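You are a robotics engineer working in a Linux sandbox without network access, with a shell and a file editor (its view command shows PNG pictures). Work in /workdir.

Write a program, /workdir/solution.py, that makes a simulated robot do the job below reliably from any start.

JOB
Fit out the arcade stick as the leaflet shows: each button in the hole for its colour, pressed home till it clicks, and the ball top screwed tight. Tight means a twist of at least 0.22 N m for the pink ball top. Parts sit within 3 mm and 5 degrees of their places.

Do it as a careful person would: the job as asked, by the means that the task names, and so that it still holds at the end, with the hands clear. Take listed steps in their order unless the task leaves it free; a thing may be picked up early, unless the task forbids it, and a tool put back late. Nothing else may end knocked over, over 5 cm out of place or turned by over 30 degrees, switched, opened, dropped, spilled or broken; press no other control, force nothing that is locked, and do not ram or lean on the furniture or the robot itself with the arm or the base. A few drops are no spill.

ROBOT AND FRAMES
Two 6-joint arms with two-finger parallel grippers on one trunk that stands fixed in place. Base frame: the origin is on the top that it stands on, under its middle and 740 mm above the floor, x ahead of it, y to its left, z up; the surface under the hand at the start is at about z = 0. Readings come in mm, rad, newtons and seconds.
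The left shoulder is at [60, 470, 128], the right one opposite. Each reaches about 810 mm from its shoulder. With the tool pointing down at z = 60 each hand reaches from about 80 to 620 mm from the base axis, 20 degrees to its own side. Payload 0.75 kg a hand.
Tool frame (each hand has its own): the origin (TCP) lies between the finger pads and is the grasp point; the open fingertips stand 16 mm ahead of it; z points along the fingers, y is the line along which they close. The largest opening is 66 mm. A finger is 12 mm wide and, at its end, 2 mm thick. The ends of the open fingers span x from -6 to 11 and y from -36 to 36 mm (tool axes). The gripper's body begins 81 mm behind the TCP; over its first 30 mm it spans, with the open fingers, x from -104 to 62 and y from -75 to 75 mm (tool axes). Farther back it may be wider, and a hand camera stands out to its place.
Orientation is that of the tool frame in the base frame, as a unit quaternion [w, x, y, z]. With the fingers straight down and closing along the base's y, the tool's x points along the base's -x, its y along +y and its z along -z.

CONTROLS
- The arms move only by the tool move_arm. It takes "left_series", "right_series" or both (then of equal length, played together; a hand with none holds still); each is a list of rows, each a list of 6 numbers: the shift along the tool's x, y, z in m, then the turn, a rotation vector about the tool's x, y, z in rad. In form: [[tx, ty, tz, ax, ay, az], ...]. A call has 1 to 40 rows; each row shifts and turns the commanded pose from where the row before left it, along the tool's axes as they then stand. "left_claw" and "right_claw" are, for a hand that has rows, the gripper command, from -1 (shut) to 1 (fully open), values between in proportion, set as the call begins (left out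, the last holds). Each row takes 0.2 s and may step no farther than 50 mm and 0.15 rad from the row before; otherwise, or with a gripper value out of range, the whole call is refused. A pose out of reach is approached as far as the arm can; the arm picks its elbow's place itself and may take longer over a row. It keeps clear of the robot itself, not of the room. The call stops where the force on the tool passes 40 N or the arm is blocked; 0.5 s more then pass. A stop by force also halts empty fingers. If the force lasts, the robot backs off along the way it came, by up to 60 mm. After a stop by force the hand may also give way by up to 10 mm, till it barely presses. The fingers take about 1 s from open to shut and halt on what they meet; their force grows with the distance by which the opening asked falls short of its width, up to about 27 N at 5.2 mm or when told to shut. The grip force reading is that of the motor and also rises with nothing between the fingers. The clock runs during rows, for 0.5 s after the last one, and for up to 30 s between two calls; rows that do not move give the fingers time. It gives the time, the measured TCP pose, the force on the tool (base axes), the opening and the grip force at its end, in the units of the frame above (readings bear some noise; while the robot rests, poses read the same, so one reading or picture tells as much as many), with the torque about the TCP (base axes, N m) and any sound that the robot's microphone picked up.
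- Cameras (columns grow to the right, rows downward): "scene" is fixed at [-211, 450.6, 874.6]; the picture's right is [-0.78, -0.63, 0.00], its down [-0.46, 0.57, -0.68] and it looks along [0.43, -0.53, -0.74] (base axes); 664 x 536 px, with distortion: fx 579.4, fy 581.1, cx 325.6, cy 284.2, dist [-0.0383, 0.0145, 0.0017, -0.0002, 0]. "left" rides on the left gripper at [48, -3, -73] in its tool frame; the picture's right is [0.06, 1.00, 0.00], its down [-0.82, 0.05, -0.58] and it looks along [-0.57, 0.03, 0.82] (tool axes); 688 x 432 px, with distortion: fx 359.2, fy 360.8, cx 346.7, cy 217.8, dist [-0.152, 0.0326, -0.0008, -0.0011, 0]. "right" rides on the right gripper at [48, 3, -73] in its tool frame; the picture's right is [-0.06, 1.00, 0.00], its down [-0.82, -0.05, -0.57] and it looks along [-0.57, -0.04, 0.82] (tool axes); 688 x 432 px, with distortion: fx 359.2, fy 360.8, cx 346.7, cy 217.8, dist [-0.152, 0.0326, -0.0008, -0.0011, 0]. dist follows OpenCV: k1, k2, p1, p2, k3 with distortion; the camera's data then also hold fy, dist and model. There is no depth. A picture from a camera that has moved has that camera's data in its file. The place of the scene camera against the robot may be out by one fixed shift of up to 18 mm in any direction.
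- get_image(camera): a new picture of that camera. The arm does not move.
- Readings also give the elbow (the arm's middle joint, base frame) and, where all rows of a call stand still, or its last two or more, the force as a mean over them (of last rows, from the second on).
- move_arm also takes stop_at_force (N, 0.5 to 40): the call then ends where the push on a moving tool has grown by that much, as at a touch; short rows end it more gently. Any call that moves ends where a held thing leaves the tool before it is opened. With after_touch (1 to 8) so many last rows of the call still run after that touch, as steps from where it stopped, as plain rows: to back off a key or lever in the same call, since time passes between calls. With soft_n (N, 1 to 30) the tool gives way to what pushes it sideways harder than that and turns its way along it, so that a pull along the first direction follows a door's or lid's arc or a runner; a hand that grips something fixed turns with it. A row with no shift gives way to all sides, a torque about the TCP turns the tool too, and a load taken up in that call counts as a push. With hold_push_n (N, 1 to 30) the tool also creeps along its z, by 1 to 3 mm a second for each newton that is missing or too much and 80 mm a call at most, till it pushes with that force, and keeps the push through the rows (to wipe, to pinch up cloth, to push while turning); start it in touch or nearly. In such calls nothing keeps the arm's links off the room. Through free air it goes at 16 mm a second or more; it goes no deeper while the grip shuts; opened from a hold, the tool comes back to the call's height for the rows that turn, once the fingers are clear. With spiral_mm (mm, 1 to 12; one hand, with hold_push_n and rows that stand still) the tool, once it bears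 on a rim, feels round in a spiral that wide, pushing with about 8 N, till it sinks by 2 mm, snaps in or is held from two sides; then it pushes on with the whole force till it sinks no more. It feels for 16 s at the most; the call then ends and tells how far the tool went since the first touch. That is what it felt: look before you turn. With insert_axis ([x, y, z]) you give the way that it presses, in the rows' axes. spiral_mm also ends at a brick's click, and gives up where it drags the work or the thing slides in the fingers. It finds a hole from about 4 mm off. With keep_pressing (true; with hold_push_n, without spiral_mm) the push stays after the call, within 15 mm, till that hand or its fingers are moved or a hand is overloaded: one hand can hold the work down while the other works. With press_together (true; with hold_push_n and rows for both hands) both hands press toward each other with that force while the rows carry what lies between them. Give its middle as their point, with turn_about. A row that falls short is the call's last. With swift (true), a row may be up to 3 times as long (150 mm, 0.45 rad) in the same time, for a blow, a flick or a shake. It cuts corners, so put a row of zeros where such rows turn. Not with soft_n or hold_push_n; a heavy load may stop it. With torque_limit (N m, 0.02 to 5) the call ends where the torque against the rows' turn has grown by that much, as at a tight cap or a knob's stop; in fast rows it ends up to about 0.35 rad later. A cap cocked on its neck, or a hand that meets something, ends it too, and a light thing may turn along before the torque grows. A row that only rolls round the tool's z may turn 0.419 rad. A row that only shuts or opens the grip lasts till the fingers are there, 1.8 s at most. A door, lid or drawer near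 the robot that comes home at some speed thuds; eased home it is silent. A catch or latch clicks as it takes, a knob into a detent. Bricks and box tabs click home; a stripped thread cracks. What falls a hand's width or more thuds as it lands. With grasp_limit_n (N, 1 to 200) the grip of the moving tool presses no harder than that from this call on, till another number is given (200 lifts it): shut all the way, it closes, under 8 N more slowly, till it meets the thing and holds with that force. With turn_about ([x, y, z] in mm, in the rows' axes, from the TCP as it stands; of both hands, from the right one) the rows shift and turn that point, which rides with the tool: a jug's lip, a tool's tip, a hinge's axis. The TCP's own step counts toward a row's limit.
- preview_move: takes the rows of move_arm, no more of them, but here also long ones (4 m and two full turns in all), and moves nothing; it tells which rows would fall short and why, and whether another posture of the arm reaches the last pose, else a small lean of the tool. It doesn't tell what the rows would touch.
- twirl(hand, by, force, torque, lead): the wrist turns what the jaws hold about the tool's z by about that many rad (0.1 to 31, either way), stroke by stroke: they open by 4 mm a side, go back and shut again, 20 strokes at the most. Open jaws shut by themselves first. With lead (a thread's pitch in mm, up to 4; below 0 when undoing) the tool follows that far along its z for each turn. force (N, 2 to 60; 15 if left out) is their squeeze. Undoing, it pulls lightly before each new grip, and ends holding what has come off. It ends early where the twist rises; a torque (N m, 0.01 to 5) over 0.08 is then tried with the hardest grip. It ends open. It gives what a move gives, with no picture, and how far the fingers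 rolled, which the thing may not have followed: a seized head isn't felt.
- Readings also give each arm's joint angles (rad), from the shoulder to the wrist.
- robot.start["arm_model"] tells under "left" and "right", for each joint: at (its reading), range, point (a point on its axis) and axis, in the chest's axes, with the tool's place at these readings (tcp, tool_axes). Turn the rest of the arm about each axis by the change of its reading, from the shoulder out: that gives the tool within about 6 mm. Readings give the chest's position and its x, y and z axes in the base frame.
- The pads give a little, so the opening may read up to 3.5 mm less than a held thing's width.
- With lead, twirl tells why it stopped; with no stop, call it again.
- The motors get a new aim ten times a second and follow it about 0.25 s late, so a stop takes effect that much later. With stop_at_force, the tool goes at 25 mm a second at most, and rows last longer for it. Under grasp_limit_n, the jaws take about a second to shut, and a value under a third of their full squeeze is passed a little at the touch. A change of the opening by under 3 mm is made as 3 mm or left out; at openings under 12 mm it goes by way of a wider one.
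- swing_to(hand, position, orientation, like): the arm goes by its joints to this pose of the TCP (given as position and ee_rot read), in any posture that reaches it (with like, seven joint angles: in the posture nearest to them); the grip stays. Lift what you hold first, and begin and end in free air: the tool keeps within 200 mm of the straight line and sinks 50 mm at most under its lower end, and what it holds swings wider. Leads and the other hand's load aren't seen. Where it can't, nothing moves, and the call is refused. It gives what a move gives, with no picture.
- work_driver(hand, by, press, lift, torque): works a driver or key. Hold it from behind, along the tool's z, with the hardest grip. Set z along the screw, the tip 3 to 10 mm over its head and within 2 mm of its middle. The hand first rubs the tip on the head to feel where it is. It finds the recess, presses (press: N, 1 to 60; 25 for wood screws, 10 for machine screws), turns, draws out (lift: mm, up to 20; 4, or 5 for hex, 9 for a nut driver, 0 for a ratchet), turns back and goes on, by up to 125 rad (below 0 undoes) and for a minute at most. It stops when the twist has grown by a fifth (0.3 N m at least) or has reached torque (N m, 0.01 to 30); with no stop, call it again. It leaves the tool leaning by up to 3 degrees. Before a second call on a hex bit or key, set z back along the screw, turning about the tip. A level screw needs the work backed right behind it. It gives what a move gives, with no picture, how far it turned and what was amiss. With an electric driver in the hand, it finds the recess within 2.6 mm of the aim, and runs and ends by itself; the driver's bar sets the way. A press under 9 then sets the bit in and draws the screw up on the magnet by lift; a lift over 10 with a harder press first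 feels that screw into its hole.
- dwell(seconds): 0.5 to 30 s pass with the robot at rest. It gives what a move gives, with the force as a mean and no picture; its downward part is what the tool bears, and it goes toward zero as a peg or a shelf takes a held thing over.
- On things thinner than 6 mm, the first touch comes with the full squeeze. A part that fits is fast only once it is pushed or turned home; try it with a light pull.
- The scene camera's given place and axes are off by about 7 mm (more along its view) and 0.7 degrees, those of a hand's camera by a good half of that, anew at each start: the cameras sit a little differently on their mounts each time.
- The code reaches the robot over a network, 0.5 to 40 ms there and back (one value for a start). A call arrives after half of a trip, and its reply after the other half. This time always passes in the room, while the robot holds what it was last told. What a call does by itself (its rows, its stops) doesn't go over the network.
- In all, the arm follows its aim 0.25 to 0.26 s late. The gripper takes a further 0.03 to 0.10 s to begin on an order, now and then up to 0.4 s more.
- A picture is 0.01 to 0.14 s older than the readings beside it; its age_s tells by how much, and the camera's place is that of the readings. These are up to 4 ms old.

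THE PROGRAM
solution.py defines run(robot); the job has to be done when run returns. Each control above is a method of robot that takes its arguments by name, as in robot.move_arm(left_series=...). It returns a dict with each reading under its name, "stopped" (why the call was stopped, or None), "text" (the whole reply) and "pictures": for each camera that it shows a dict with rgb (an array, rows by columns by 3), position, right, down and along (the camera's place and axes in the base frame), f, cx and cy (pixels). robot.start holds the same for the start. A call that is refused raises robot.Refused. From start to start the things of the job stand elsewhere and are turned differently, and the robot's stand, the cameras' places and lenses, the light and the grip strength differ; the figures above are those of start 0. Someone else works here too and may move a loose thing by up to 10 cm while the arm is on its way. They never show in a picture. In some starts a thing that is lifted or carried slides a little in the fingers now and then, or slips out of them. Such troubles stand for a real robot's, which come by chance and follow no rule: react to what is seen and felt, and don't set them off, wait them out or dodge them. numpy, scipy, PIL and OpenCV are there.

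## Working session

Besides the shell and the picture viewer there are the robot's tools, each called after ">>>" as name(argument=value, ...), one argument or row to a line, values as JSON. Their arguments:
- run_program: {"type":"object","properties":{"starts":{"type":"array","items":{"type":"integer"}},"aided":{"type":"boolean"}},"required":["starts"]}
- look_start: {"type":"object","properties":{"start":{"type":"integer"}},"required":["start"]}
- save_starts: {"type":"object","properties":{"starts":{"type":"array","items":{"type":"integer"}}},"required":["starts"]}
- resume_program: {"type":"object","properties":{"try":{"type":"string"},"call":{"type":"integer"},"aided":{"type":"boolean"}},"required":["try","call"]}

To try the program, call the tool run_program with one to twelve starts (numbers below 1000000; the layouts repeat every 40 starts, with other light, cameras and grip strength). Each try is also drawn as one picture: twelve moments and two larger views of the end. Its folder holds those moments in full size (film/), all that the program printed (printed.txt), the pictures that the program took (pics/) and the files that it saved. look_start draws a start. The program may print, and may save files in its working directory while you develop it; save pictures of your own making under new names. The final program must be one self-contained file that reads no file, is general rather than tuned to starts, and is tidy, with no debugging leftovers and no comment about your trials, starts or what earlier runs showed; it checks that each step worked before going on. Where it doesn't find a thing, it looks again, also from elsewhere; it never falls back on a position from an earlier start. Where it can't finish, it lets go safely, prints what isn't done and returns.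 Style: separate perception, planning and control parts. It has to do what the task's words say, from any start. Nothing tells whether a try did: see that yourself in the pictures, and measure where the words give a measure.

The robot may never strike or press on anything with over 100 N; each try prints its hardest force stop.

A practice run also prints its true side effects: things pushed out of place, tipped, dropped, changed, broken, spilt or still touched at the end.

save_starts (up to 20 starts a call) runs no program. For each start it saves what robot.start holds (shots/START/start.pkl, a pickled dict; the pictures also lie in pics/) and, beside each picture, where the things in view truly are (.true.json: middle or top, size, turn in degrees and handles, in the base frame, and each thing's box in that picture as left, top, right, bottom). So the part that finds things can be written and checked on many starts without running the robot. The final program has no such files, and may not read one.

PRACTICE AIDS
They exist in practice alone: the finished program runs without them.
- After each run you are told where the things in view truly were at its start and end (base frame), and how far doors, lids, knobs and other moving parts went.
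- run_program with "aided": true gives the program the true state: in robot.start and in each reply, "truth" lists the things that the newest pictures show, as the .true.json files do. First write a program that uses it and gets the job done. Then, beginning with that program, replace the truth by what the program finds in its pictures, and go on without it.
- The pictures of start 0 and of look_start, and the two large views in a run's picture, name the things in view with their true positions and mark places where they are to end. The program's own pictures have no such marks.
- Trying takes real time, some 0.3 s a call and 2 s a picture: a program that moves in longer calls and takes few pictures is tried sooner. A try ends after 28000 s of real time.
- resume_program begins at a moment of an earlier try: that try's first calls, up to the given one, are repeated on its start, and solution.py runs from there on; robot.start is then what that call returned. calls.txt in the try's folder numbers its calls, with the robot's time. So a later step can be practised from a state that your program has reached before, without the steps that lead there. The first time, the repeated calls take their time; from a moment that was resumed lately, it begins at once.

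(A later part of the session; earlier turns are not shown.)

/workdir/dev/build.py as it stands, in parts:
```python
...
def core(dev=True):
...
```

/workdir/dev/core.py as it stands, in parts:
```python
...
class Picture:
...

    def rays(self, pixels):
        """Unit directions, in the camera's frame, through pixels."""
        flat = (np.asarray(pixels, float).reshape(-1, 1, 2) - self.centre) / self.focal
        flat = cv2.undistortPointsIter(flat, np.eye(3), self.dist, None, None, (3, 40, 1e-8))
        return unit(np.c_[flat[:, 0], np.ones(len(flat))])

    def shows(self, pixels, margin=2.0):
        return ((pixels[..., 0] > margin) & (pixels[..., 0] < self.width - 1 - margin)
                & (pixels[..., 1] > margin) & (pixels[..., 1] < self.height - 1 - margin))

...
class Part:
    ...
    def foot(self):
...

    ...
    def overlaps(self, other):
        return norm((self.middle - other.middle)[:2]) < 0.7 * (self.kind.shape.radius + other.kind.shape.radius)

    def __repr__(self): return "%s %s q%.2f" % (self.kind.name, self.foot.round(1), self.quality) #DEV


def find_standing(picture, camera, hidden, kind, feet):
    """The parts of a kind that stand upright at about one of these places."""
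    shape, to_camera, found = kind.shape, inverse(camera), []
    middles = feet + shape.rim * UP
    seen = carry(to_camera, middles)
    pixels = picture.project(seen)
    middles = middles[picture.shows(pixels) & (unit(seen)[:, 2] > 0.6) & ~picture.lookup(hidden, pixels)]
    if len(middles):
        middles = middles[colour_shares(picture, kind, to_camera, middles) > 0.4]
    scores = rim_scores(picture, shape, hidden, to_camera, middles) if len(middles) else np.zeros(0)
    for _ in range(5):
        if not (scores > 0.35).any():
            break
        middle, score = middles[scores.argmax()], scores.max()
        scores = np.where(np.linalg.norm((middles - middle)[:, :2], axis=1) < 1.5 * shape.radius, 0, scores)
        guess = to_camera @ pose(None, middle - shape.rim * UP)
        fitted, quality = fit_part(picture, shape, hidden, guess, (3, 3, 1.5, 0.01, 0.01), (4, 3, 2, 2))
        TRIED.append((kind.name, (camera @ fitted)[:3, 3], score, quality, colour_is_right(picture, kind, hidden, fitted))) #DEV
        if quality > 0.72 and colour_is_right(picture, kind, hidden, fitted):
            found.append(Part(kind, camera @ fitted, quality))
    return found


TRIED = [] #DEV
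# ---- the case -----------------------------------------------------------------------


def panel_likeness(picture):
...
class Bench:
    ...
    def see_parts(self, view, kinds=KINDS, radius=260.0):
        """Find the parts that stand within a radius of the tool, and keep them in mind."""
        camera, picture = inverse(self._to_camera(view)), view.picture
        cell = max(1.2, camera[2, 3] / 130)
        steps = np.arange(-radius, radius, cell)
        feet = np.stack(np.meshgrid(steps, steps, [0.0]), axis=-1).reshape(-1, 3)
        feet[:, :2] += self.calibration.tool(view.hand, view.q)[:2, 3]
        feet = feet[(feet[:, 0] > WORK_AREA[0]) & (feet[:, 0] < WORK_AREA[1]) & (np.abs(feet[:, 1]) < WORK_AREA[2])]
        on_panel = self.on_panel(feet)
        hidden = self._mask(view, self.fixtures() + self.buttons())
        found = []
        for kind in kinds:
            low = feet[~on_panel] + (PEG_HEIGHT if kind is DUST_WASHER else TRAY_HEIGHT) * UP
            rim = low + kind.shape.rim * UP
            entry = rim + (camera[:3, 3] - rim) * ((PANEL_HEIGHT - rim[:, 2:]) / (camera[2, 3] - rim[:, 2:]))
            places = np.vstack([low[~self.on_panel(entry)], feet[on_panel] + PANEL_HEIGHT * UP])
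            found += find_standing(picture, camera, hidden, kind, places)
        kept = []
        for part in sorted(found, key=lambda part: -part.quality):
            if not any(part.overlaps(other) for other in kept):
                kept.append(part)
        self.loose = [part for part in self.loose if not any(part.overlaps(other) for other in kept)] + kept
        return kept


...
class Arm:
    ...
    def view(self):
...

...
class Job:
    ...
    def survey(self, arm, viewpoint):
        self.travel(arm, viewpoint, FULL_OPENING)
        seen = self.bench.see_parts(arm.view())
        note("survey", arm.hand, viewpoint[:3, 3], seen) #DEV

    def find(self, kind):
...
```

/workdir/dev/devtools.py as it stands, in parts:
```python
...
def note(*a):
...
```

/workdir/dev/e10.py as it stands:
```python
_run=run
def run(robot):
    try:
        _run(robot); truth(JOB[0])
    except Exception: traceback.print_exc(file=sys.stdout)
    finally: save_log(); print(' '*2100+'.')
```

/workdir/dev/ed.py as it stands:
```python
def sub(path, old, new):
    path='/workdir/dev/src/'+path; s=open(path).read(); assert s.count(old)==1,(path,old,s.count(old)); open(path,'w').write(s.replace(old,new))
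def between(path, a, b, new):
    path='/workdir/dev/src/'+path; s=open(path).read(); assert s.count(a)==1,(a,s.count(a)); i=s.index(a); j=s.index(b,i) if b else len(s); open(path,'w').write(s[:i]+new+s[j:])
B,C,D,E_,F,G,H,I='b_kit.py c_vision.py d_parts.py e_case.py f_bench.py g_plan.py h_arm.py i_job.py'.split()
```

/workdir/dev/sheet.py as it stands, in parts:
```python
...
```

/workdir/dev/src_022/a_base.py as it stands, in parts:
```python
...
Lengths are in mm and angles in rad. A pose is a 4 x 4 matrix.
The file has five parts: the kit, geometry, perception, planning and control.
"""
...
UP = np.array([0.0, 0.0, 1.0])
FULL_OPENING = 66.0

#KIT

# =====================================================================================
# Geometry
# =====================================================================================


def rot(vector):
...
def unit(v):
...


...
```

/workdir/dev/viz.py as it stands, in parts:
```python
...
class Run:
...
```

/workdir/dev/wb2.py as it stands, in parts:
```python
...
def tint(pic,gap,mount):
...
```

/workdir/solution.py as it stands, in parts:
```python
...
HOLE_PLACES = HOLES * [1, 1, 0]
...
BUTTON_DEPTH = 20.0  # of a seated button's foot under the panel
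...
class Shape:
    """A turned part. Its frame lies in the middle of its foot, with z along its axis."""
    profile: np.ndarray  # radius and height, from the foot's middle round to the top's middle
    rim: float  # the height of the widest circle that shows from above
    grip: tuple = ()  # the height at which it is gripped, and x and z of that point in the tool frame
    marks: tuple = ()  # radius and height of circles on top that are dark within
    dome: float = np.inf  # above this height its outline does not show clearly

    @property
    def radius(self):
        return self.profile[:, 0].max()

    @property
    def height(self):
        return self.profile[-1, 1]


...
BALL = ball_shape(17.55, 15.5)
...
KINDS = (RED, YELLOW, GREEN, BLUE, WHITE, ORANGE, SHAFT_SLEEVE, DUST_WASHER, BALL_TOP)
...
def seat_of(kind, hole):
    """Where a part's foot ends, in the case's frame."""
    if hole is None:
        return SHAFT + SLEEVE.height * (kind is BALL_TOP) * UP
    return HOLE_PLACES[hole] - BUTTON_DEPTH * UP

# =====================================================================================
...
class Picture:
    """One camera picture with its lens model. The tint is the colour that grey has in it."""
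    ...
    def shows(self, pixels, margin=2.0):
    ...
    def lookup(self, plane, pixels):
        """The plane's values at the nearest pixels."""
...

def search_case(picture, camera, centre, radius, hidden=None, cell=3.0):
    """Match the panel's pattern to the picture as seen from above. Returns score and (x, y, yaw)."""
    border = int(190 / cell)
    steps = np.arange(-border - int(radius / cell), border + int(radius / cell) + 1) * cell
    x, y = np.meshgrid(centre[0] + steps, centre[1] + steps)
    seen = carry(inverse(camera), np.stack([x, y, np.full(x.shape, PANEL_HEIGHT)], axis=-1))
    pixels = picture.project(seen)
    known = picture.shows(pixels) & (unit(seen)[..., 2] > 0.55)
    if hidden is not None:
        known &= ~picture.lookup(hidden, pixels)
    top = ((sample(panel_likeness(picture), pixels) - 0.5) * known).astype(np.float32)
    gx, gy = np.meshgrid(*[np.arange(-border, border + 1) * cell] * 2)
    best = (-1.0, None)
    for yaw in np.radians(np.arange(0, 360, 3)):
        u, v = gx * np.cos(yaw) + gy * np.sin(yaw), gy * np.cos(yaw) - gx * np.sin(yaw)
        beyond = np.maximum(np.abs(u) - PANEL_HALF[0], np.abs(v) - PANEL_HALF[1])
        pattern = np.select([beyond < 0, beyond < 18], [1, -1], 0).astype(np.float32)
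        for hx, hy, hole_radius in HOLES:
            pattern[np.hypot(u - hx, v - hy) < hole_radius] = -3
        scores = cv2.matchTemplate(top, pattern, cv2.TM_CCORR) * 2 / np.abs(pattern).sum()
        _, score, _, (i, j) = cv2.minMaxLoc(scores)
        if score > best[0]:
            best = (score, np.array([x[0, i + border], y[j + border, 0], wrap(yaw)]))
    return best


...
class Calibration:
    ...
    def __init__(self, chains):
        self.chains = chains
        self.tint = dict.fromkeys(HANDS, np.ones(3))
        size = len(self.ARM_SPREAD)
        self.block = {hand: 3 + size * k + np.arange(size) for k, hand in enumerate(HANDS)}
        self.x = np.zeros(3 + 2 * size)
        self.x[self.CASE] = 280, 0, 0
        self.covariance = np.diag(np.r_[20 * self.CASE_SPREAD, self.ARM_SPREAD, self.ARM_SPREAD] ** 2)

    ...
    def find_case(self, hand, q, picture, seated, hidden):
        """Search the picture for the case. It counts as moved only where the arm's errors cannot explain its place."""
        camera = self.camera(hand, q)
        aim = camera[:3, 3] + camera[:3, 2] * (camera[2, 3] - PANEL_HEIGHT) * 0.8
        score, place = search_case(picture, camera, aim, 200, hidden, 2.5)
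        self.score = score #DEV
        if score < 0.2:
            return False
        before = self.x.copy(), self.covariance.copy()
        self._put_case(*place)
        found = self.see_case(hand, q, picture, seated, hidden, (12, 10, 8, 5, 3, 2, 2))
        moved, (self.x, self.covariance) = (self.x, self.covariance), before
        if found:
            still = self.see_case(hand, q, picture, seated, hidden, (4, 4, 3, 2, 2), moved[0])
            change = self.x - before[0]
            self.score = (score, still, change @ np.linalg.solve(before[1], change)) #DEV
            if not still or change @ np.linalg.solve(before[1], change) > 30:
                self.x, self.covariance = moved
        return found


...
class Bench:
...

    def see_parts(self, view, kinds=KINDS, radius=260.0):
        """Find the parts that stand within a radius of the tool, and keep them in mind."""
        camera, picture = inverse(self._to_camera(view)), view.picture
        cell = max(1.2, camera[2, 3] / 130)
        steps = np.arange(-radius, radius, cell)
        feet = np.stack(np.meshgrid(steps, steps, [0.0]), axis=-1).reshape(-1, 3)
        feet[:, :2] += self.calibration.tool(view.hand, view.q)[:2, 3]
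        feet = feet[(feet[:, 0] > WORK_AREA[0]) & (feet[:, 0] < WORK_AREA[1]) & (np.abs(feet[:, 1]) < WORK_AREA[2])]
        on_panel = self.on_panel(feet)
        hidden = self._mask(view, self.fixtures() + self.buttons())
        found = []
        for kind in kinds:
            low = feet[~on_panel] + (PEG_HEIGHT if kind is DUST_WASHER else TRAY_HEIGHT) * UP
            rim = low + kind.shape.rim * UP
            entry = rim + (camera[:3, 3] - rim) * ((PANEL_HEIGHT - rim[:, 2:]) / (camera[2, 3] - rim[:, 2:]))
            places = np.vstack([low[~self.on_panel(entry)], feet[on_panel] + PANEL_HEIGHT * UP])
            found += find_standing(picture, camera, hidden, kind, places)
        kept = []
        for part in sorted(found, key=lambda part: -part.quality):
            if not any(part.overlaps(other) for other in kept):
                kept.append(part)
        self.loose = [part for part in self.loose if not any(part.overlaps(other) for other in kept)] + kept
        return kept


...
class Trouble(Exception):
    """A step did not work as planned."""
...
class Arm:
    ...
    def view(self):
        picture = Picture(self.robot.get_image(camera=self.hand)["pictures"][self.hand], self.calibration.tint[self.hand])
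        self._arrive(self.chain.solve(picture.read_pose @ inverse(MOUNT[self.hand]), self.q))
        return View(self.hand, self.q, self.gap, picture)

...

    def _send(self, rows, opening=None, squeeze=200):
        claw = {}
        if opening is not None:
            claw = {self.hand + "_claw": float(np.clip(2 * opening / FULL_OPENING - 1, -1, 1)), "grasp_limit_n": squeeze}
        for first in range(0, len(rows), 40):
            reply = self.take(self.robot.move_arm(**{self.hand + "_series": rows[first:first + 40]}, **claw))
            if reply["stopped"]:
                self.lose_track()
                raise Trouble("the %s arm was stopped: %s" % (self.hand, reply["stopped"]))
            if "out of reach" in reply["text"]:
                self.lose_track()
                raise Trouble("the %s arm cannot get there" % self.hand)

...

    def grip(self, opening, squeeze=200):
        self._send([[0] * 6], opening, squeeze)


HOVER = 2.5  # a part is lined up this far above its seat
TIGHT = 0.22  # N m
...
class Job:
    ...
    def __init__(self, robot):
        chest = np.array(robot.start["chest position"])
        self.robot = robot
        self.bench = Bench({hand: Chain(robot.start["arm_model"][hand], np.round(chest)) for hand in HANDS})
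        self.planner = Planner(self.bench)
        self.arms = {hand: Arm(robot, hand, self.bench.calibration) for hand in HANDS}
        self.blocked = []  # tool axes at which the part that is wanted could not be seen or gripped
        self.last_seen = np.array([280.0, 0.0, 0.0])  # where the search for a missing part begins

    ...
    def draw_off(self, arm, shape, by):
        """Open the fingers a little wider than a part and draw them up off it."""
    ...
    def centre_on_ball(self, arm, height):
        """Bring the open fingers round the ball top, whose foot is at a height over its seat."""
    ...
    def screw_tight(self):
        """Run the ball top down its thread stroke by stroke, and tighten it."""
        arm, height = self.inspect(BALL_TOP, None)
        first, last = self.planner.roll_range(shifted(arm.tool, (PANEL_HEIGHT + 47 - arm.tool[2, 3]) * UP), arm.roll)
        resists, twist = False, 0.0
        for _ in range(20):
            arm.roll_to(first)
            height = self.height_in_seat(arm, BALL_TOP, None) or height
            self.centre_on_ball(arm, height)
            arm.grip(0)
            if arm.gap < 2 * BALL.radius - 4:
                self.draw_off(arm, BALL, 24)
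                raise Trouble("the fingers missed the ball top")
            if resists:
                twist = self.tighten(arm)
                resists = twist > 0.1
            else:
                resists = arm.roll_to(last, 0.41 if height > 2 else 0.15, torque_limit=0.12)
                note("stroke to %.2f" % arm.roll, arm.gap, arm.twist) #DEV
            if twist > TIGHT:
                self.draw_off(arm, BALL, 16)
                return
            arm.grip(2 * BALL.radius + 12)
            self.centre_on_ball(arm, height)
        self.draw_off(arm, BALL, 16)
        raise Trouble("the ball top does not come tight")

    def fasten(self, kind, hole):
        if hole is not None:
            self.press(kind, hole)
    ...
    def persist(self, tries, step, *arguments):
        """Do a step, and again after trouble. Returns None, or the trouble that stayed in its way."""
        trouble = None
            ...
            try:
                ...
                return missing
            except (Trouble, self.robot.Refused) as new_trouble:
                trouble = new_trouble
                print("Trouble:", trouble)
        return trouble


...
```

```bash
cd /workdir; grep -n -E "tighten|stroke|centred|fitted ball" runs/028_start34/printed.txt | tail -22 | cut -c1-220; echo; grep -n -E "case|cal " runs/028_start32/printed.txt | head -20 | cut -c1-220; python3 - <<'E'
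import sys; sys.path.insert(0,'/workdir/dev')
from viz import *
R=Run('028_start32')
last=None
for n,v in R.views.items():
    x=v['x'][:3]
    if last is None or np.abs(x-last).max()>1.5: print(n,v['hand'],x); last=x
E
```

```text
198:[372 701s] centred [0.61 0.3  1.28] lean 0.0
199:[374 705s] stroke to 2.51 32.9 0.02
200:[376 707s] centred [-0.16  0.69  0.92] lean 0.0
201:[378 710s] fitted ball top q 0.96 colour 1.00 (array([-0.18,  0.06,  2.44]), np.float64(0.0))
202:[379 711s] centred [0.29 0.84 1.61] lean 0.0
203:[381 716s] stroke to 2.51 33.2 0.04
204:[383 718s] centred [-0.12  0.76  1.39] lean 0.0
205:[385 721s] fitted ball top q 0.97 colour 1.00 (array([-0.15,  0.03,  1.67]), np.float64(0.0))
206:[387 724s] centred [ 0.26  0.17 -0.19] lean 0.0
207:[389 733s] stroke to 2.50 32.9 0.04
208:[391 735s] centred [ 0.08  0.25 -0.25] lean 0.0
209:[393 738s] fitted ball top q 0.99 colour 1.00 (array([-0.12,  0.05,  0.84]), np.float64(0.0))
210:[394 740s] centred [0.03 0.39 0.33] lean 0.0
211:[396 749s] stroke to 2.50 33.2 0.03
212:[398 751s] centred [-0.22  0.36 -0.05] lean 0.0
213:[400 754s] fitted ball top q 0.96 colour 1.00 (array([-0.17,  0.02,  0.03]), np.float64(0.0))
214:[401 756s] centred [0.16 0.12 0.91] lean 0.0
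216:[403 762s] stroke to -1.03 33.2 -0.11
217:[405 764s] centred [ 1.04 -0.53  0.61] lean 0.0
218:[407 765s] fitted ball top q 0.99 colour 1.00 (array([-0.16,  0.03, -0.2 ]), np.float64(0.0))
219:[408 766s] centred [1.19 0.71 1.67] lean 0.0
220:[423 778s] tighten [0.05 0.19 0.17 0.16 0.2  0.27 0.31 0.31 0.31 0.35 0.32 0.31 0.24 0.22 0.26] [-0.2  -0.5   0.39] 32.9 27.3

1:[4 8s] case [ 247.06 -161.24   -1.59] (0.3796483278274536, True, np.float64(2.6435024564419587)) (200, 206)
2:[6 12s] cal (445, 457)
3:[10 21s] case [ 204.47 -144.12   -1.6 ] (0.5661727786064148, True, np.float64(214.50688974621525)) (358, 364)
4:[10 21s] cal (358, 364)
7:[16 36s] case [ 201.37 -140.77   -1.59] (0.6973307728767395, True, np.float64(3.8574737268171244)) (530, 537)
8:[18 41s] cal (214, 214)
9:[21 49s] cal (380, 387)
240:   truth arcade stick case [200.0, -144.0, 44.0] in case [  3.35  -3.98 -10.  ] [0.0, 89.0] tilt 0 yaw -93.0
241:   truth shaft sleeve [196.0, -59.0, 66.0] in case [-81.52 -10.14  12.  ] [54.0, 79.0] tilt 0 yaw -117.0
242:   truth dust washer [196.0, -58.0, 55.0] in case [-82.52 -10.16   1.  ] [54.0, 56.0] tilt 0 yaw -72.0
243:   truth red arcade button [197.0, -132.0, 48.0] in case [-8.57 -7.28 -6.  ] [34.0, 62.0] tilt 0 yaw 166.0
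244:   truth yellow arcade button [208.0, -170.0, 48.0] in case [29.14  4.68 -6.  ] [34.0, 62.0] tilt 0 yaw -53.0
245:   truth green arcade button [158.0, -241.0, 48.0] in case [101.39 -43.5   -6.  ] [34.0, 62.0] tilt 0 yaw -27.0
246:   truth blue arcade button [198.0, -243.0, 48.0] in case [102.37  -3.46  -6.  ] [34.0, 62.0] tilt 0 yaw -9.0
247:   truth yellow arcade button [157.0, -130.0, 48.0] in case [ -9.55 -47.32  -6.  ] [34.0, 62.0] tilt 0 yaw -6.0
248:   truth blue arcade button [168.0, -168.0, 48.0] in case [ 28.16 -35.36  -6.  ] [34.0, 62.0] tilt 0 yaw -31.0
249:   truth red arcade button [166.0, -205.0, 48.0] in case [ 65.2  -36.42  -6.  ] [34.0, 62.0] tilt 0 yaw -26.0
250:   truth green arcade button [206.0, -207.0, 48.0] in case [66.18  3.62 -6.  ] [34.0, 62.0] tilt 0 yaw -48.0
251:   truth small white button [261.0, -246.0, 48.0] in case [103.77  59.59  -6.  ] [34.0, 62.0] tilt 0 yaw -145.0
252:   truth small orange button [263.0, -209.0, 48.0] in case [66.73 60.65 -6.  ] [34.0, 62.0] tilt 0 yaw -117.0
2 right [280.   0.   0.]
6 right [ 247.06 -161.24   -1.59]
12 right [ 204.47 -144.12   -1.6 ]
18 left [ 201.37 -140.77   -1.59]
21 left [ 204.07 -140.84   -1.6 ]
```

```bash
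cd /workdir; ls runs/028_start32 runs/028_start32/film; python3 - <<'E'
import sys; sys.path.insert(0,'/workdir/dev')
from viz import *
R=Run('028_start37')
last=None
for n,v in R.views.items():
    x=v['x'][:3]*[1,1,57.3]
    if last is None or np.abs(x-last).max()>0.7: print(n,v['hand'],x); last=x
E
grep -n -E "press|over button" runs/028_start37/printed.txt | cut -c1-200
```

```text
runs/028_start32:
calls.txt
film
film.png
log.pkl
pics
printed.txt
solution.py

runs/028_start32/film:
00_0s.png
01_49s.png
02_73s.png
03_116s.png
04_150s.png
05_216s.png
06_271s.png
07_377s.png
08_471s.png
09_649s.png
10_760s.png
11_817s.png
2 right [280.   0.   0.]
4 right [274.87 -48.86  -0.75]
6 right [275.68 -48.54   0.41]
14 left [278.76 -49.81   0.2 ]
16 left [279.97 -49.99   0.06]
74 left [280.78 -49.51   0.06]
94 right [280.38 -50.29   0.1 ]
106 right [281.22 -49.67   0.13]
114 right [279.34 -50.91  -0.07]
162 right [278.6  -51.13  -0.16]
181 right [277.32 -50.83  -0.31]
248 right [276.43 -50.81  -0.34]
264 left [277.58 -49.87  -0.56]
296 left [278.37 -50.3   -0.38]
348 left [278.04 -49.85  -1.27]
365 left [277.54 -48.74  -1.84]
374 left [277.1  -48.03  -2.47]
20:[39 83s] over button [0.74 0.72 5.68]
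22:[40 84s] press 12 [ 1.08  0.9  -0.42] [ 0.8 -0.9 19.2] 1
32:[60 119s] over button [ 0.13 -0.52  6.34]
34:[61 120s] press 12 [-0.96  0.72 -0.44] [ 3.5 -4.4 18.7] 1
43:[80 154s] over button [0.8  0.25 6.39]
45:[81 155s] press 12 [0.11 1.13 0.4 ] [ 1.4 -2.2 16.6] 1
55:[102 194s] over button [0.03 0.61 5.16]
57:[103 196s] press 12 [-0.4  -1.98 -4.1 ] [ 0.9  1.8 14.3] 1
66:[122 231s] over button [ 0.55 -0.2   5.2 ]
68:[123 232s] press 12 [-0.19 -1.99 -4.17] [1.8 2.4 8.8] 1
79:[145 270s] over button [-0.48 -0.28  3.55]
80:[146 272s] press 12 [-0.91 -1.23 -3.49] [ 1.4  0.8 12. ] 0
82:[147 273s] press 17 [-0.9  -1.04 -4.27] [ 2.9  5.4 18.1] 1
92:[168 311s] over button [ 0.36 -0.16  4.45]
93:[169 312s] press 12 [-0.89 -1.53 -3.68] [-4.2 -6.   8.7] 0
95:[170 313s] press 17 [-0.56 -1.24 -4.65] [-0.2  0.2 15.6] 1
104:[189 348s] over button [-0.17  0.13  5.68]
106:[190 349s] press 12 [-1.62 -2.58 -4.53] [ 0.2  1.  13.1] 1
116:[210 384s] over button [-0.62 -0.2   4.64]
118:[211 386s] press 12 [-1.55 -0.99 -4.29] [ 1.4  2.9 16.4] 1
127:[230 421s] over button [ 0.05 -0.32  4.46]
129:[231 422s] press 12 [-0.49 -1.51 -4.47] [-0.8 -1.8 11.9] 1
138:[250 456s] over button [ 0.08 -0.59  4.18]
140:[251 458s] press 12 [-0.97 -1.57 -4.67] [ 1.9  0.4 12.4] 1
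```

```bash
cd /workdir/dev; cp -r src src_028; python3 - <<'E'
from ed import *
A='a_base.py'
sub(A,"The file has five parts: the kit, geometry, perception, planning and control.","The file has six parts: the kit, geometry, perception, planning, control, and the job that strings them together.")
sub(A,"FULL_OPENING = 66.0\n","FULL_OPENING = 66.0\nTABLE_MIDDLE = np.array([280.0, 0.0, 0.0])  # of the space in front of the robot, where searches begin\n")
sub(B,"    return HOLE_PLACES[hole] - BUTTON_DEPTH * UP\n","    return HOLE_PLACES[hole] - BUTTON_DEPTH * UP\n")
sub(E_,"self.x[self.CASE] = 280, 0, 0","self.x[:2] = TABLE_MIDDLE[:2]")
sub(E_,"def search_case(picture, camera, centre, radius, hidden=None, cell=3.0):","def search_case(picture, camera, hidden, centre, radius=200.0, cell=2.5):")
sub(E_,"""    known = picture.shows(pixels) & (unit(seen)[..., 2] > 0.55)
    if hidden is not None:
        known &= ~picture.lookup(hidden, pixels)
""","""    known = picture.shows(pixels) & (unit(seen)[..., 2] > 0.55) & ~picture.lookup(hidden, pixels)
""")
sub(E_,"search_case(picture, camera, aim, 200, hidden, 2.5)","search_case(picture, camera, hidden, aim)")
sub(F,"def see_parts(self, view, kinds=KINDS, radius=260.0):","def see_parts(self, view, radius=260.0):")
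sub(F,"for kind in kinds:","for kind in KINDS:")
sub(H,"""    @property
    def camera(self):
        return self.calibration.camera(self.hand, self.q)

""","")
sub(H,"""    def _send(self, rows, opening=None, squeeze=200):
        claw = {}
        if opening is not None:
            claw = {self.hand + "_claw": float(np.clip(2 * opening / FULL_OPENING - 1, -1, 1)), "grasp_limit_n": squeeze}
""","""    def _send(self, rows, opening):
        claw = {}
        if opening is not None:
            claw[self.hand + "_claw"] = float(np.clip(2 * opening / FULL_OPENING - 1, -1, 1))
""")
sub(H,"""    def grip(self, opening, squeeze=200):
        self._send([[0] * 6], opening, squeeze)
""","""    def grip(self, opening):
        self._send([[0] * 6], opening)
""")
sub(H,"""        picture = Picture(self.robot.get_image(camera=self.hand)["pictures"][self.hand], self.calibration.tint[self.hand])
""","""        reply = self.robot.get_image(camera=self.hand)
        picture = Picture(reply["pictures"][self.hand], self.calibration.tint[self.hand])
""")
sub(I,"self.last_seen = np.array([280.0, 0.0, 0.0])  # where the search for a missing part begins","self.last_seen = TABLE_MIDDLE  # where the search for a missing part begins")
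sub(I,"HOVER = 2.5 ","""# =====================================================================================
# The job
# =====================================================================================

HOVER = 2.5 """)
sub(I,"""            if twist > TIGHT:
                self.draw_off(arm, BALL, 16)
                return
            arm.grip(2 * BALL.radius + 12)
            self.centre_on_ball(arm, height)
        self.draw_off(arm, BALL, 16)
        raise Trouble("the ball top does not come tight")
""","""            if twist > TIGHT:
                break
            arm.grip(2 * BALL.radius + 12)
            self.centre_on_ball(arm, height)
        self.draw_off(arm, BALL, 16)
        if twist <= TIGHT:
            raise Trouble("the ball top does not come tight")
        if height > 2.5:
            raise Trouble("the ball top binds before it is down")
""")
sub(I,"except (Trouble, self.robot.Refused) as new_trouble:","except (Trouble, ValueError, self.robot.Refused) as new_trouble:")
sub(I,"""                print("Trouble:", trouble)
""","""                print("Trouble:", trouble)
                if isinstance(trouble, ValueError): traceback.print_exc(file=sys.stdout) #DEV
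""")
E
python3 build.py final; cd ..; python3 - <<'E'
import ast,re,collections
s=open('/workdir/solution.py').read()
L=s.split('\n')
print(len(L),'lines; long:',[(i+1,len(l)) for i,l in enumerate(L) if len(l)>120])
t=ast.parse(s)
defs=[]
for n in ast.walk(t):
    if isinstance(n,(ast.FunctionDef,ast.ClassDef)): defs.append(n.name)
for n in t.body:
    if isinstance(n,ast.Assign):
        for a in n.targets:
            for m in ast.walk(a):
                if isinstance(m,ast.Name): defs.append(m.id)
words=collections.Counter(re.findall(r'[A-Za-z_]\w*',s))
print('unused',[d for d in defs if words[d]<2])
# unused locals
for f in ast.walk(t):
    if isinstance(f,ast.FunctionDef):
        st={n.id for n in ast.walk(f) if isinstance(n,ast.Name) and isinstance(n.ctx,ast.Store)}|{a.arg for a in f.args.args}
        ld={n.id for n in ast.walk(f) if isinstance(n,ast.Name) and isinstance(n.ctx,ast.Load)}
        u=st-ld-{'_','self'}
        if u: print(f.name,u)
# blank-line check before top-level defs / banners
for i,l in enumerate(L):
    if re.match(r'(def |class |@|# ====|# ----)',l) and not re.match(r'(@|# )',L[i-1]):
        k=0
        while L[i-1-k]=='' : k+=1
        if k!=2: print('blank',i+1,k,l[:40])
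E
```

```text
1897 lines; long: []
unused ['run', 'rays']
find_standing {'score'}
survey {'seen'}
blank 20 1 # ======================================
blank 116 1 # ======================================
blank 617 3 def find_standing(picture, camera, hidde
```

```bash
cd /workdir/dev; python3 - <<'E'
from ed import *
A='a_base.py'
between(C,"    def rays(self, pixels):","    def shows(","")
sub(D,"middle, score = middles[scores.argmax()], scores.max()\n","middle = middles[scores.argmax()]\n        score = scores.max() #DEV\n")
sub(D,"""    def __repr__(self): return "%s %s q%.2f" % (self.kind.name, self.foot.round(1), self.quality) #DEV
""","""    def __repr__(self): return "%s %s q%.2f" % (self.kind.name, self.foot.round(1), self.quality) #DEV
""".replace("    def __repr__","    def __repr__"))
s=open('src/'+D).read().replace("other.kind.shape.radius)\n\n    def __repr__","other.kind.shape.radius)\n    def __repr__").replace("\n\nTRIED = [] #DEV\n","\nTRIED = [] #DEV\n\n"); open('src/'+D,'w').write(s)
sub(I,"""        seen = self.bench.see_parts(arm.view())
        note("survey", arm.hand, viewpoint[:3, 3], seen) #DEV
""","""        self.bench.see_parts(arm.view())
        note("survey", arm.hand, viewpoint[:3, 3], self.bench.seen) #DEV
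""")
sub(F,"        return kept\n","        self.seen = kept #DEV\n        return kept\n")
s=open('src/'+A).read().replace("\n#KIT\n\n","\n\n#KIT\n\n\n"); open('src/'+A,'w').write(s)
E
cat > lint.py <<'E'
import ast,re,collections,sys
sys.path.insert(0,'/workdir/dev')
from build import core
s=core(False).rstrip()+'\n'
L=s.split('\n')
print(len(L),'lines; long:',[(i+1,len(l)) for i,l in enumerate(L) if len(l)>120])
t=ast.parse(s)
defs=[]
for n in ast.walk(t):
    if isinstance(n,(ast.FunctionDef,ast.ClassDef)): defs.append(n.name)
for n in t.body:
    if isinstance(n,ast.Assign):
        for a in n.targets:
            for m in ast.walk(a):
                if isinstance(m,ast.Name): defs.append(m.id)
words=collections.Counter(re.findall(r'[A-Za-z_]\w*',s))
print('unused',[d for d in defs if words[d]<2])
for f in ast.walk(t):
    if isinstance(f,ast.FunctionDef):
        st={n.id for n in ast.walk(f) if isinstance(n,ast.Name) and isinstance(n.ctx,ast.Store)}|{a.arg for a in f.args.args}
        ld={n.id for n in ast.walk(f) if isinstance(n,ast.Name) and isinstance(n.ctx,ast.Load)}
        u=st-ld-{'_','self'}
        if u: print(f.name,u)
for i,l in enumerate(L):
    if re.match(r'(def |class |@|# ====|# ----)',l) and not re.match(r'(@|# )',L[i-1]):
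        k=0
        while L[i-1-k]=='' : k+=1
        if k!=2: print('blank',i+1,k,l[:40])
import builtins
known=set(dir(builtins))|set(defs)|{'np','cv2','re','dataclass','cached_property','map_coordinates','Rotation','itertools'}
for f in ast.walk(t):
    if isinstance(f,ast.Name) and isinstance(f.ctx,ast.Store): known.add(f.id)
    if isinstance(f,ast.arg): known.add(f.arg)
    if isinstance(f,ast.ExceptHandler) and f.name: known.add(f.name)
print('unknown',{n.id for n in ast.walk(t) if isinstance(n,ast.Name)}-known)
E
python3 lint.py; python3 build.py e10.py
```

```text
1892 lines; long: []
unused ['run']
unknown set()
```

>>> run_program(
  starts=[140,141,142,143,144,145,146,147,148,149,150,151],
)

```text
start 140: the program ran to its end; ended at 958 s after 519 calls; force stops 7, the hardest at 53 N; side effects: none; picture: runs/029_start140/film.png
truly, at the start (base frame, mm): arcade stick case middle [265.0, -133.0, 44.0], turned -172.0 degrees; shaft sleeve middle [328.0, 86.0, 17.0], turned -91.0 degrees; dust washer middle [329.0, 161.0, 17.0], turned -91.0 degrees; red arcade button middle [292.0, -472.0, 18.0], turned -88.0 degrees; yellow arcade button middle [214.0, -399.0, 18.0], turned -88.0 degrees; green arcade button middle [367.0, -469.0, 18.0], turned -88.0 degrees; blue arcade button middle [219.0, -549.0, 18.0], turned -88.0 degrees; yellow arcade button middle [294.0, -547.0, 18.0], turned -88.0 degrees; blue arcade button middle [364.0, -394.0, 18.0], turned -88.0 degrees; red arcade button middle [217.0, -474.0, 18.0], turned -88.0 degrees; green arcade button middle [289.0, -397.0, 18.0], turned -88.0 degrees; small white button middle [229.0, 162.0, 18.0], turned -91.0 degrees; small orange button middle [228.0, 87.0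, 18.0], turned -91.0 degrees; small white button middle [230.0, 237.0, 18.0], turned -91.0 degrees; pink ball top middle [330.0, 236.0, 20.0], turned -91.0 degrees; white button tray middle [307.0, -476.0, 6.0], turned -88.0 degrees
truly, at the end (base frame, mm): arcade stick case middle [265.0, -134.0, 44.0], turned -172.0 degrees; shaft sleeve middle [348.0, -115.0, 66.0], turned -146.0 degrees; dust washer middle [348.0, -115.0, 55.0], turned -108.0 degrees; red arcade button middle [276.0, -128.0, 48.0], turned -27.0 degrees; yellow arcade button middle [271.0, -88.0, 48.0], turned -42.0 degrees; green arcade button middle [162.0, -109.0, 48.0], turned -12.0 degrees; blue arcade button middle [167.0, -149.0, 48.0], turned 12.0 degrees; yellow arcade button middle [241.0, -146.0, 48.0], turned -10.0 degrees; blue arcade button middle [236.0, -106.0, 48.0], turned -38.0 degrees; red arcade button middle [199.0, -111.0, 48.0], turned -16.0 degrees; green arcade button middle [205.0, -151.0, 48.0], turned -37.0 degrees; small white button middle [249.0, -202.0, 48.0], turned -143.0 degrees; small orange button middle [212.0, -207.0, 48.0], turned -109.0 degrees; small white button middle [176.0, -212.0, 48.0], turned -123.0 degrees; pink ball top middle [348.0, -114.0, 95.0], turned -162.0 degrees; white button tray middle [307.0, -476.0, 6.0], turned -88.0 degrees
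e to -0.94 32.9 -0.17
[492 926s] centred [-0.97 -0.63  1.08] lean 0.0
[494 928s] fitted ball top q 0.97 colour 1.00 (array([0.16, 0.07, 0.08]), np.float64(0.0))
[498 935s] centred [ 0.12 -0.87 -0.19] lean 0.0
[513 946s] tighten [0.05 0.19 0.2  0.18 0.25 0.27 0.27 0.32 0.32 0.28 0.26 0.28 0.3  0.35 0.37] [-0.14  0.07  0.32] 32.9 27.6
Done: all buttons have clicked home and the ball top is tight.
                                                                                                                                                                                                                                                                                                                                                                                                                                                                                                                                                                                                                                                                                                                                                                                                                                                                                                                                                                                                                                                                                                                                                                                                                                                                                                                                                                                                                                                                                                                                                                                                                                                                                                                                                                                                                                                                                                                                                                                                                                                                                  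                                                                                                  .

start 141: the program ran to its end; ended at 1794 s after 1120 calls; force stops 6, the hardest at 48 N; side effects: none; picture: runs/029_start141/film.png
truly, at the start (base frame, mm): arcade stick case middle [293.0, -67.0, 44.0], turned -166.0 degrees; shaft sleeve middle [333.0, 166.0, 17.0], turned -88.0 degrees; dust washer middle [330.0, 241.0, 17.0], turned -88.0 degrees; red arcade button middle [300.0, -355.0, 18.0], turned -90.0 degrees; yellow arcade button middle [225.0, -280.0, 18.0], turned -90.0 degrees; green arcade button middle [375.0, -355.0, 18.0], turned -90.0 degrees; blue arcade button middle [225.0, -430.0, 18.0], turned -90.0 degrees; yellow arcade button middle [300.0, -430.0, 18.0], turned -90.0 degrees; blue arcade button middle [375.0, -280.0, 18.0], turned -90.0 degrees; red arcade button middle [225.0, -355.0, 18.0], turned -90.0 degrees; green arcade button middle [300.0, -280.0, 18.0], turned -90.0 degrees; small white button middle [231.0, 237.0, 18.0], turned -88.0 degrees; small orange button middle [233.0, 162.0, 18.0], turned -88.0 degrees; small white button middle [228.0, 312.0, 18.0], turned -88.0 degrees; pink ball top middle [328.0, 316.0, 20.0], turned -88.0 degrees; white button tray middle [315.0, -360.0, 6.0], turned -90.0 degrees
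truly, at the end (base frame, mm): arcade stick case middle [312.0, -123.0, 49.0], turned -157.0 degrees; shaft sleeve middle [333.0, 166.0, 17.0], turned -88.0 degrees; dust washer middle [330.0, 241.0, 17.0], turned -88.0 degrees; red arcade button middle [300.0, -350.0, 18.0], turned -90.0 degrees; yellow arcade button middle [293.0, -141.0, 54.0], turned -108.0 degrees; green arcade button middle [259.0, -155.0, 53.0], turned -34.0 degrees; blue arcade button middle [222.0, -163.0, 54.0], turned -34.0 degrees; yellow arcade button middle [307.0, -75.0, 65.0], turned -45.0 degrees; blue arcade button middle [375.0, -276.0, 18.0], turned -90.0 degrees; red arcade button middle [322.0, -114.0, 52.0], turned -57.0 degrees; green arcade button middle [354.0, -33.0, 69.0], turned -3.0 degrees; small white button middle [247.0, -222.0, 56.0], turned -13.0 degrees; small orange button middle [281.0, -208.0, 55.0], turned -77.0 degrees; small white button middle [315.0, -193.0, 55.0], turned -106.0 degrees; pink ball top middle [328.0, 316.0, 20.0], turned -88.0 degrees; white button tray middle [315.0, -355.0, 6.0], turned -90.0 degrees
400. 210.] []
[1109 1778s] survey left [170. 400. 210.] [ball top [331.3 307.2   7. ] q1.00]
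[1111 1781s] survey left [300. 530. 210.] [ball top [331.1 306.7   8.1] q1.00]
[1113 1784s] survey left [400. 530. 210.] []
[1115 1787s] survey left [170. 530. 210.] []
Not done, as no yellow button is to be seen: yellow button, blue button, red button, green button, shaft sleeve, dust washer, ball top.
                                                                                                                                                                                                                                                                                                                                                                                                                                                                                                                                                                                                                                                                                                                                                                                                                                                                                                                                                                                                                                                                                                                                                                                                                                                                                                                                                                                                                                                                                                                                                                                                                                                                                                                                                                                                                                                                                                                                                                                                                                                                                                                                                                               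     .

start 142: the program ran to its end; ended at 732 s after 410 calls; force stops 0; side effects: none; picture: runs/029_start142/film.png
truly, at the start (base frame, mm): arcade stick case middle [231.0, -72.0, 44.0], turned 167.0 degrees; shaft sleeve middle [322.0, 155.0, 17.0], turned -89.0 degrees; dust washer middle [321.0, 230.0, 17.0], turned -89.0 degrees; red arcade button middle [278.0, -341.0, 18.0], turned -164.0 degrees; yellow arcade button middle [225.0, -280.0, 18.0], turned -90.0 degrees; green arcade button middle [375.0, -355.0, 18.0], turned -90.0 degrees; blue arcade button middle [225.0, -430.0, 18.0], turned -90.0 degrees; yellow arcade button middle [300.0, -430.0, 18.0], turned -90.0 degrees; blue arcade button middle [375.0, -280.0, 18.0], turned -90.0 degrees; red arcade button middle [225.0, -355.0, 18.0], turned -90.0 degrees; green arcade button middle [300.0, -280.0, 18.0], turned -90.0 degrees; small white button middle [221.0, 229.0, 18.0], turned -89.0 degrees; small orange button middle [222.0, 154.0, 18.0], turned -89.0 degrees; small white button middle [219.0, 304.0, 18.0], turned -89.0 degrees; pink ball top middle [319.0, 305.0, 20.0], turned -89.0 degrees; white button tray middle [315.0, -360.0, 6.0], turned -90.0 degrees
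truly, at the end (base frame, mm): arcade stick case middle [231.0, -73.0, 44.0], turned 167.0 degrees; shaft sleeve middle [316.0, -84.0, 66.0], turned -92.0 degrees; dust washer middle [316.0, -83.0, 55.0], turned -112.0 degrees; red arcade button middle [178.0, -28.0, 48.0], turned -115.0 degrees; yellow arcade button middle [205.0, -76.0, 48.0], turned -76.0 degrees; green arcade button middle [169.0, -67.0, 48.0], turned -37.0 degrees; blue arcade button middle [214.0, -37.0, 48.0], turned -32.0 degrees; yellow arcade button middle [253.0, -32.0, 48.0], turned -34.0 degrees; blue arcade button middle [134.0, -52.0, 48.0], turned -47.0 degrees; red arcade button middle [244.0, -71.0, 48.0], turned -59.0 degrees; green arcade button middle [144.0, -13.0, 48.0], turned -46.0 degrees; small white button middle [192.0, -131.0, 48.0], turned -115.0 degrees; small orange button middle [156.0, -123.0, 48.0], turned -112.0 degrees; small white button middle [120.0, -114.0, 48.0], turned -127.0 degrees; pink ball top middle [316.0, -84.0, 95.0], turned -162.0 degrees; white button tray middle [315.0, -360.0, 6.0], turned -90.0 degrees
he measured one
[389 706s] stroke to -1.02 33.0 -0.16
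[391 707s] centred [ 0.14 -0.66  1.19] lean 0.0
[393 708s] fitted ball top q 0.98 colour 1.00 (array([ 0.19, -0.05,  0.21]), np.float64(0.0))
[396 714s] centred [-1.21  0.11  1.05] lean 0.0
[404 720s] tighten [0.05 0.19 0.24 0.23 0.29 0.27 0.34 0.35] [ 0.01  0.02 -0.08] 33.0 33.1
Done: all buttons have clicked home and the ball top is tight.
                                                                                                                                                                                                                                                                                                                                                                                                                                                                                                                                                                                                                                                                                                                                                                                                                                                                                                                                                                                                                                                                                                                                                                                                                                                                                                                                                                                                                                                                                                                                                                                                                                                                                                                                                                                                                                                                                                                                                                                                                                                                                                                                        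                                            .

start 143: the program ran to its end; ended at 788 s after 453 calls; force stops 0; side effects: none; picture: runs/029_start143/film.png
truly, at the start (base frame, mm): arcade stick case middle [280.0, -60.0, 44.0], turned -90.0 degrees; shaft sleeve middle [311.0, 188.0, 17.0], turned -102.0 degrees; dust washer middle [327.0, 261.0, 17.0], turned -102.0 degrees; red arcade button middle [306.0, -365.0, 18.0], turned 146.0 degrees; yellow arcade button middle [213.0, -304.0, 18.0], turned -88.0 degrees; green arcade button middle [365.0, -375.0, 18.0], turned -88.0 degrees; blue arcade button middle [218.0, -454.0, 18.0], turned -88.0 degrees; yellow arcade button middle [292.0, -452.0, 18.0], turned -88.0 degrees; blue arcade button middle [363.0, -300.0, 18.0], turned -88.0 degrees; red arcade button middle [215.0, -379.0, 18.0], turned -88.0 degrees; green arcade button middle [288.0, -302.0, 18.0], turned -88.0 degrees; small white button middle [230.0, 282.0, 18.0], turned -102.0 degrees; small orange button middle [214.0, 209.0, 18.0], turned -102.0 degrees; small white button middle [246.0, 355.0, 18.0], turned -102.0 degrees; pink ball top middle [343.0, 334.0, 20.0], turned -102.0 degrees; white button tray middle [305.0, -382.0, 6.0], turned -88.0 degrees
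truly, at the end (base frame, mm): arcade stick case middle [279.0, -59.0, 44.0], turned -90.0 degrees; shaft sleeve middle [271.0, 26.0, 66.0], turned -133.0 degrees; dust washer middle [270.0, 25.0, 55.0], turned -131.0 degrees; red arcade button middle [249.0, -121.0, 48.0], turned -174.0 degrees; yellow arcade button middle [235.0, -47.0, 48.0], turned -68.0 degrees; green arcade button middle [289.0, -121.0, 48.0], turned -44.0 degrees; blue arcade button middle [249.0, -84.0, 48.0], turned -29.0 degrees; yellow arcade button middle [289.0, -84.0, 48.0], turned -31.0 degrees; blue arcade button middle [282.0, -158.0, 48.0], turned -64.0 degrees; red arcade button middle [275.0, -47.0, 48.0], turned -21.0 degrees; green arcade button middle [242.0, -158.0, 48.0], turned -62.0 degrees; small white button middle [346.0, -158.0, 48.0], turned -126.0 degrees; small orange button middle [346.0, -121.0, 48.0], turned -120.0 degrees; small white button middle [346.0, -84.0, 48.0], turned -133.0 degrees; pink ball top middle [271.0, 26.0, 95.0], turned 176.0 degrees; white button tray middle [305.0, -382.0, 6.0], turned -88.0 degrees
 now the measured one
[432 764s] stroke to -0.99 32.9 -0.18
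[436 770s] centred [0.24 0.89 0.24] lean 0.0
[438 772s] fitted ball top q 0.95 colour 1.00 (array([-0.14,  0.22,  0.19]), np.float64(0.0))
[439 773s] centred [0.2  0.09 1.02] lean 0.0
[447 779s] tighten [0.05 0.18 0.25 0.26 0.31 0.32 0.37 0.38] [ 0.11  0.21 -0.05] 33.1 28.2
Done: all buttons have clicked home and the ball top is tight.
                                                                                                                                                                                                                                                                                                                                                                                                                                                                                                                                                                                                                                                                                                                                                                                                                                                                                                                                                                                                                                                                                                                                                                                                                                                                                                                                                                                                                                                                                                                                                                                                                                                                                                                                                                                                                                                                                                                                                                                                                                                                                                                                              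                                      .

start 144: the program ran to its end; ended at 757 s after 414 calls; force stops 0; side effects: none; picture: runs/029_start144/film.png
truly, at the start (base frame, mm): arcade stick case middle [255.0, -67.0, 44.0], turned 1.0 degrees; shaft sleeve middle [346.0, 168.0, 17.0], turned -83.0 degrees; dust washer middle [336.0, 243.0, 17.0], turned -83.0 degrees; red arcade button middle [294.0, -355.0, 18.0], turned -88.0 degrees; yellow arcade button middle [217.0, -282.0, 18.0], turned -88.0 degrees; green arcade button middle [369.0, -352.0, 18.0], turned -88.0 degrees; blue arcade button middle [222.0, -432.0, 18.0], turned -88.0 degrees; yellow arcade button middle [297.0, -430.0, 18.0], turned -88.0 degrees; blue arcade button middle [367.0, -277.0, 18.0], turned -88.0 degrees; red arcade button middle [219.0, -357.0, 18.0], turned -88.0 degrees; green arcade button middle [292.0, -280.0, 18.0], turned -88.0 degrees; small white button middle [237.0, 230.0, 18.0], turned -83.0 degrees; small orange button middle [246.0, 156.0, 18.0], turned -83.0 degrees; small white button middle [228.0, 305.0, 18.0], turned -83.0 degrees; pink ball top middle [327.0, 317.0, 20.0], turned -83.0 degrees; white button tray middle [309.0, -359.0, 6.0], turned -88.0 degrees
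truly, at the end (base frame, mm): arcade stick case middle [254.0, -69.0, 44.0], turned 2.0 degrees; shaft sleeve middle [169.0, -80.0, 66.0], turned -127.0 degrees; dust washer middle [170.0, -80.0, 55.0], turned -121.0 degrees; red arcade button middle [317.0, -97.0, 48.0], turned -54.0 degrees; yellow arcade button middle [243.0, -113.0, 48.0], turned -76.0 degrees; green arcade button middle [354.0, -103.0, 48.0], turned -56.0 degrees; blue arcade button middle [352.0, -63.0, 48.0], turned -46.0 degrees; yellow arcade button middle [278.0, -59.0, 48.0], turned -34.0 degrees; blue arcade button middle [280.0, -99.0, 48.0], turned -60.0 degrees; red arcade button middle [242.0, -73.0, 48.0], turned -44.0 degrees; green arcade button middle [315.0, -57.0, 48.0], turned -64.0 degrees; small white button middle [276.0, -2.0, 48.0], turned -98.0 degrees; small orange button middle [313.0, 0.0, 48.0], turned -98.0 degrees; small white button middle [350.0, 1.0, 48.0], turned -94.0 degrees; pink ball top middle [169.0, -80.0, 95.0], turned 164.0 degrees; white button tray middle [309.0, -359.0, 6.0], turned -88.0 degrees
 measured one
[392 730s] stroke to -0.50 32.9 -0.12
[394 732s] centred [0.19 1.5  1.4 ] lean 0.0
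[396 734s] fitted ball top q 0.95 colour 1.00 (array([-0.18,  0.27, -0.11]), np.float64(0.0))
[399 739s] centred [-0.61  1.08 -0.31] lean 0.0
[408 746s] tighten [0.05 0.16 0.2  0.25 0.25 0.27 0.3  0.4  0.41] [ 0.06 -0.12 -0.07] 33.1 32.9
Done: all buttons have clicked home and the ball top is tight.
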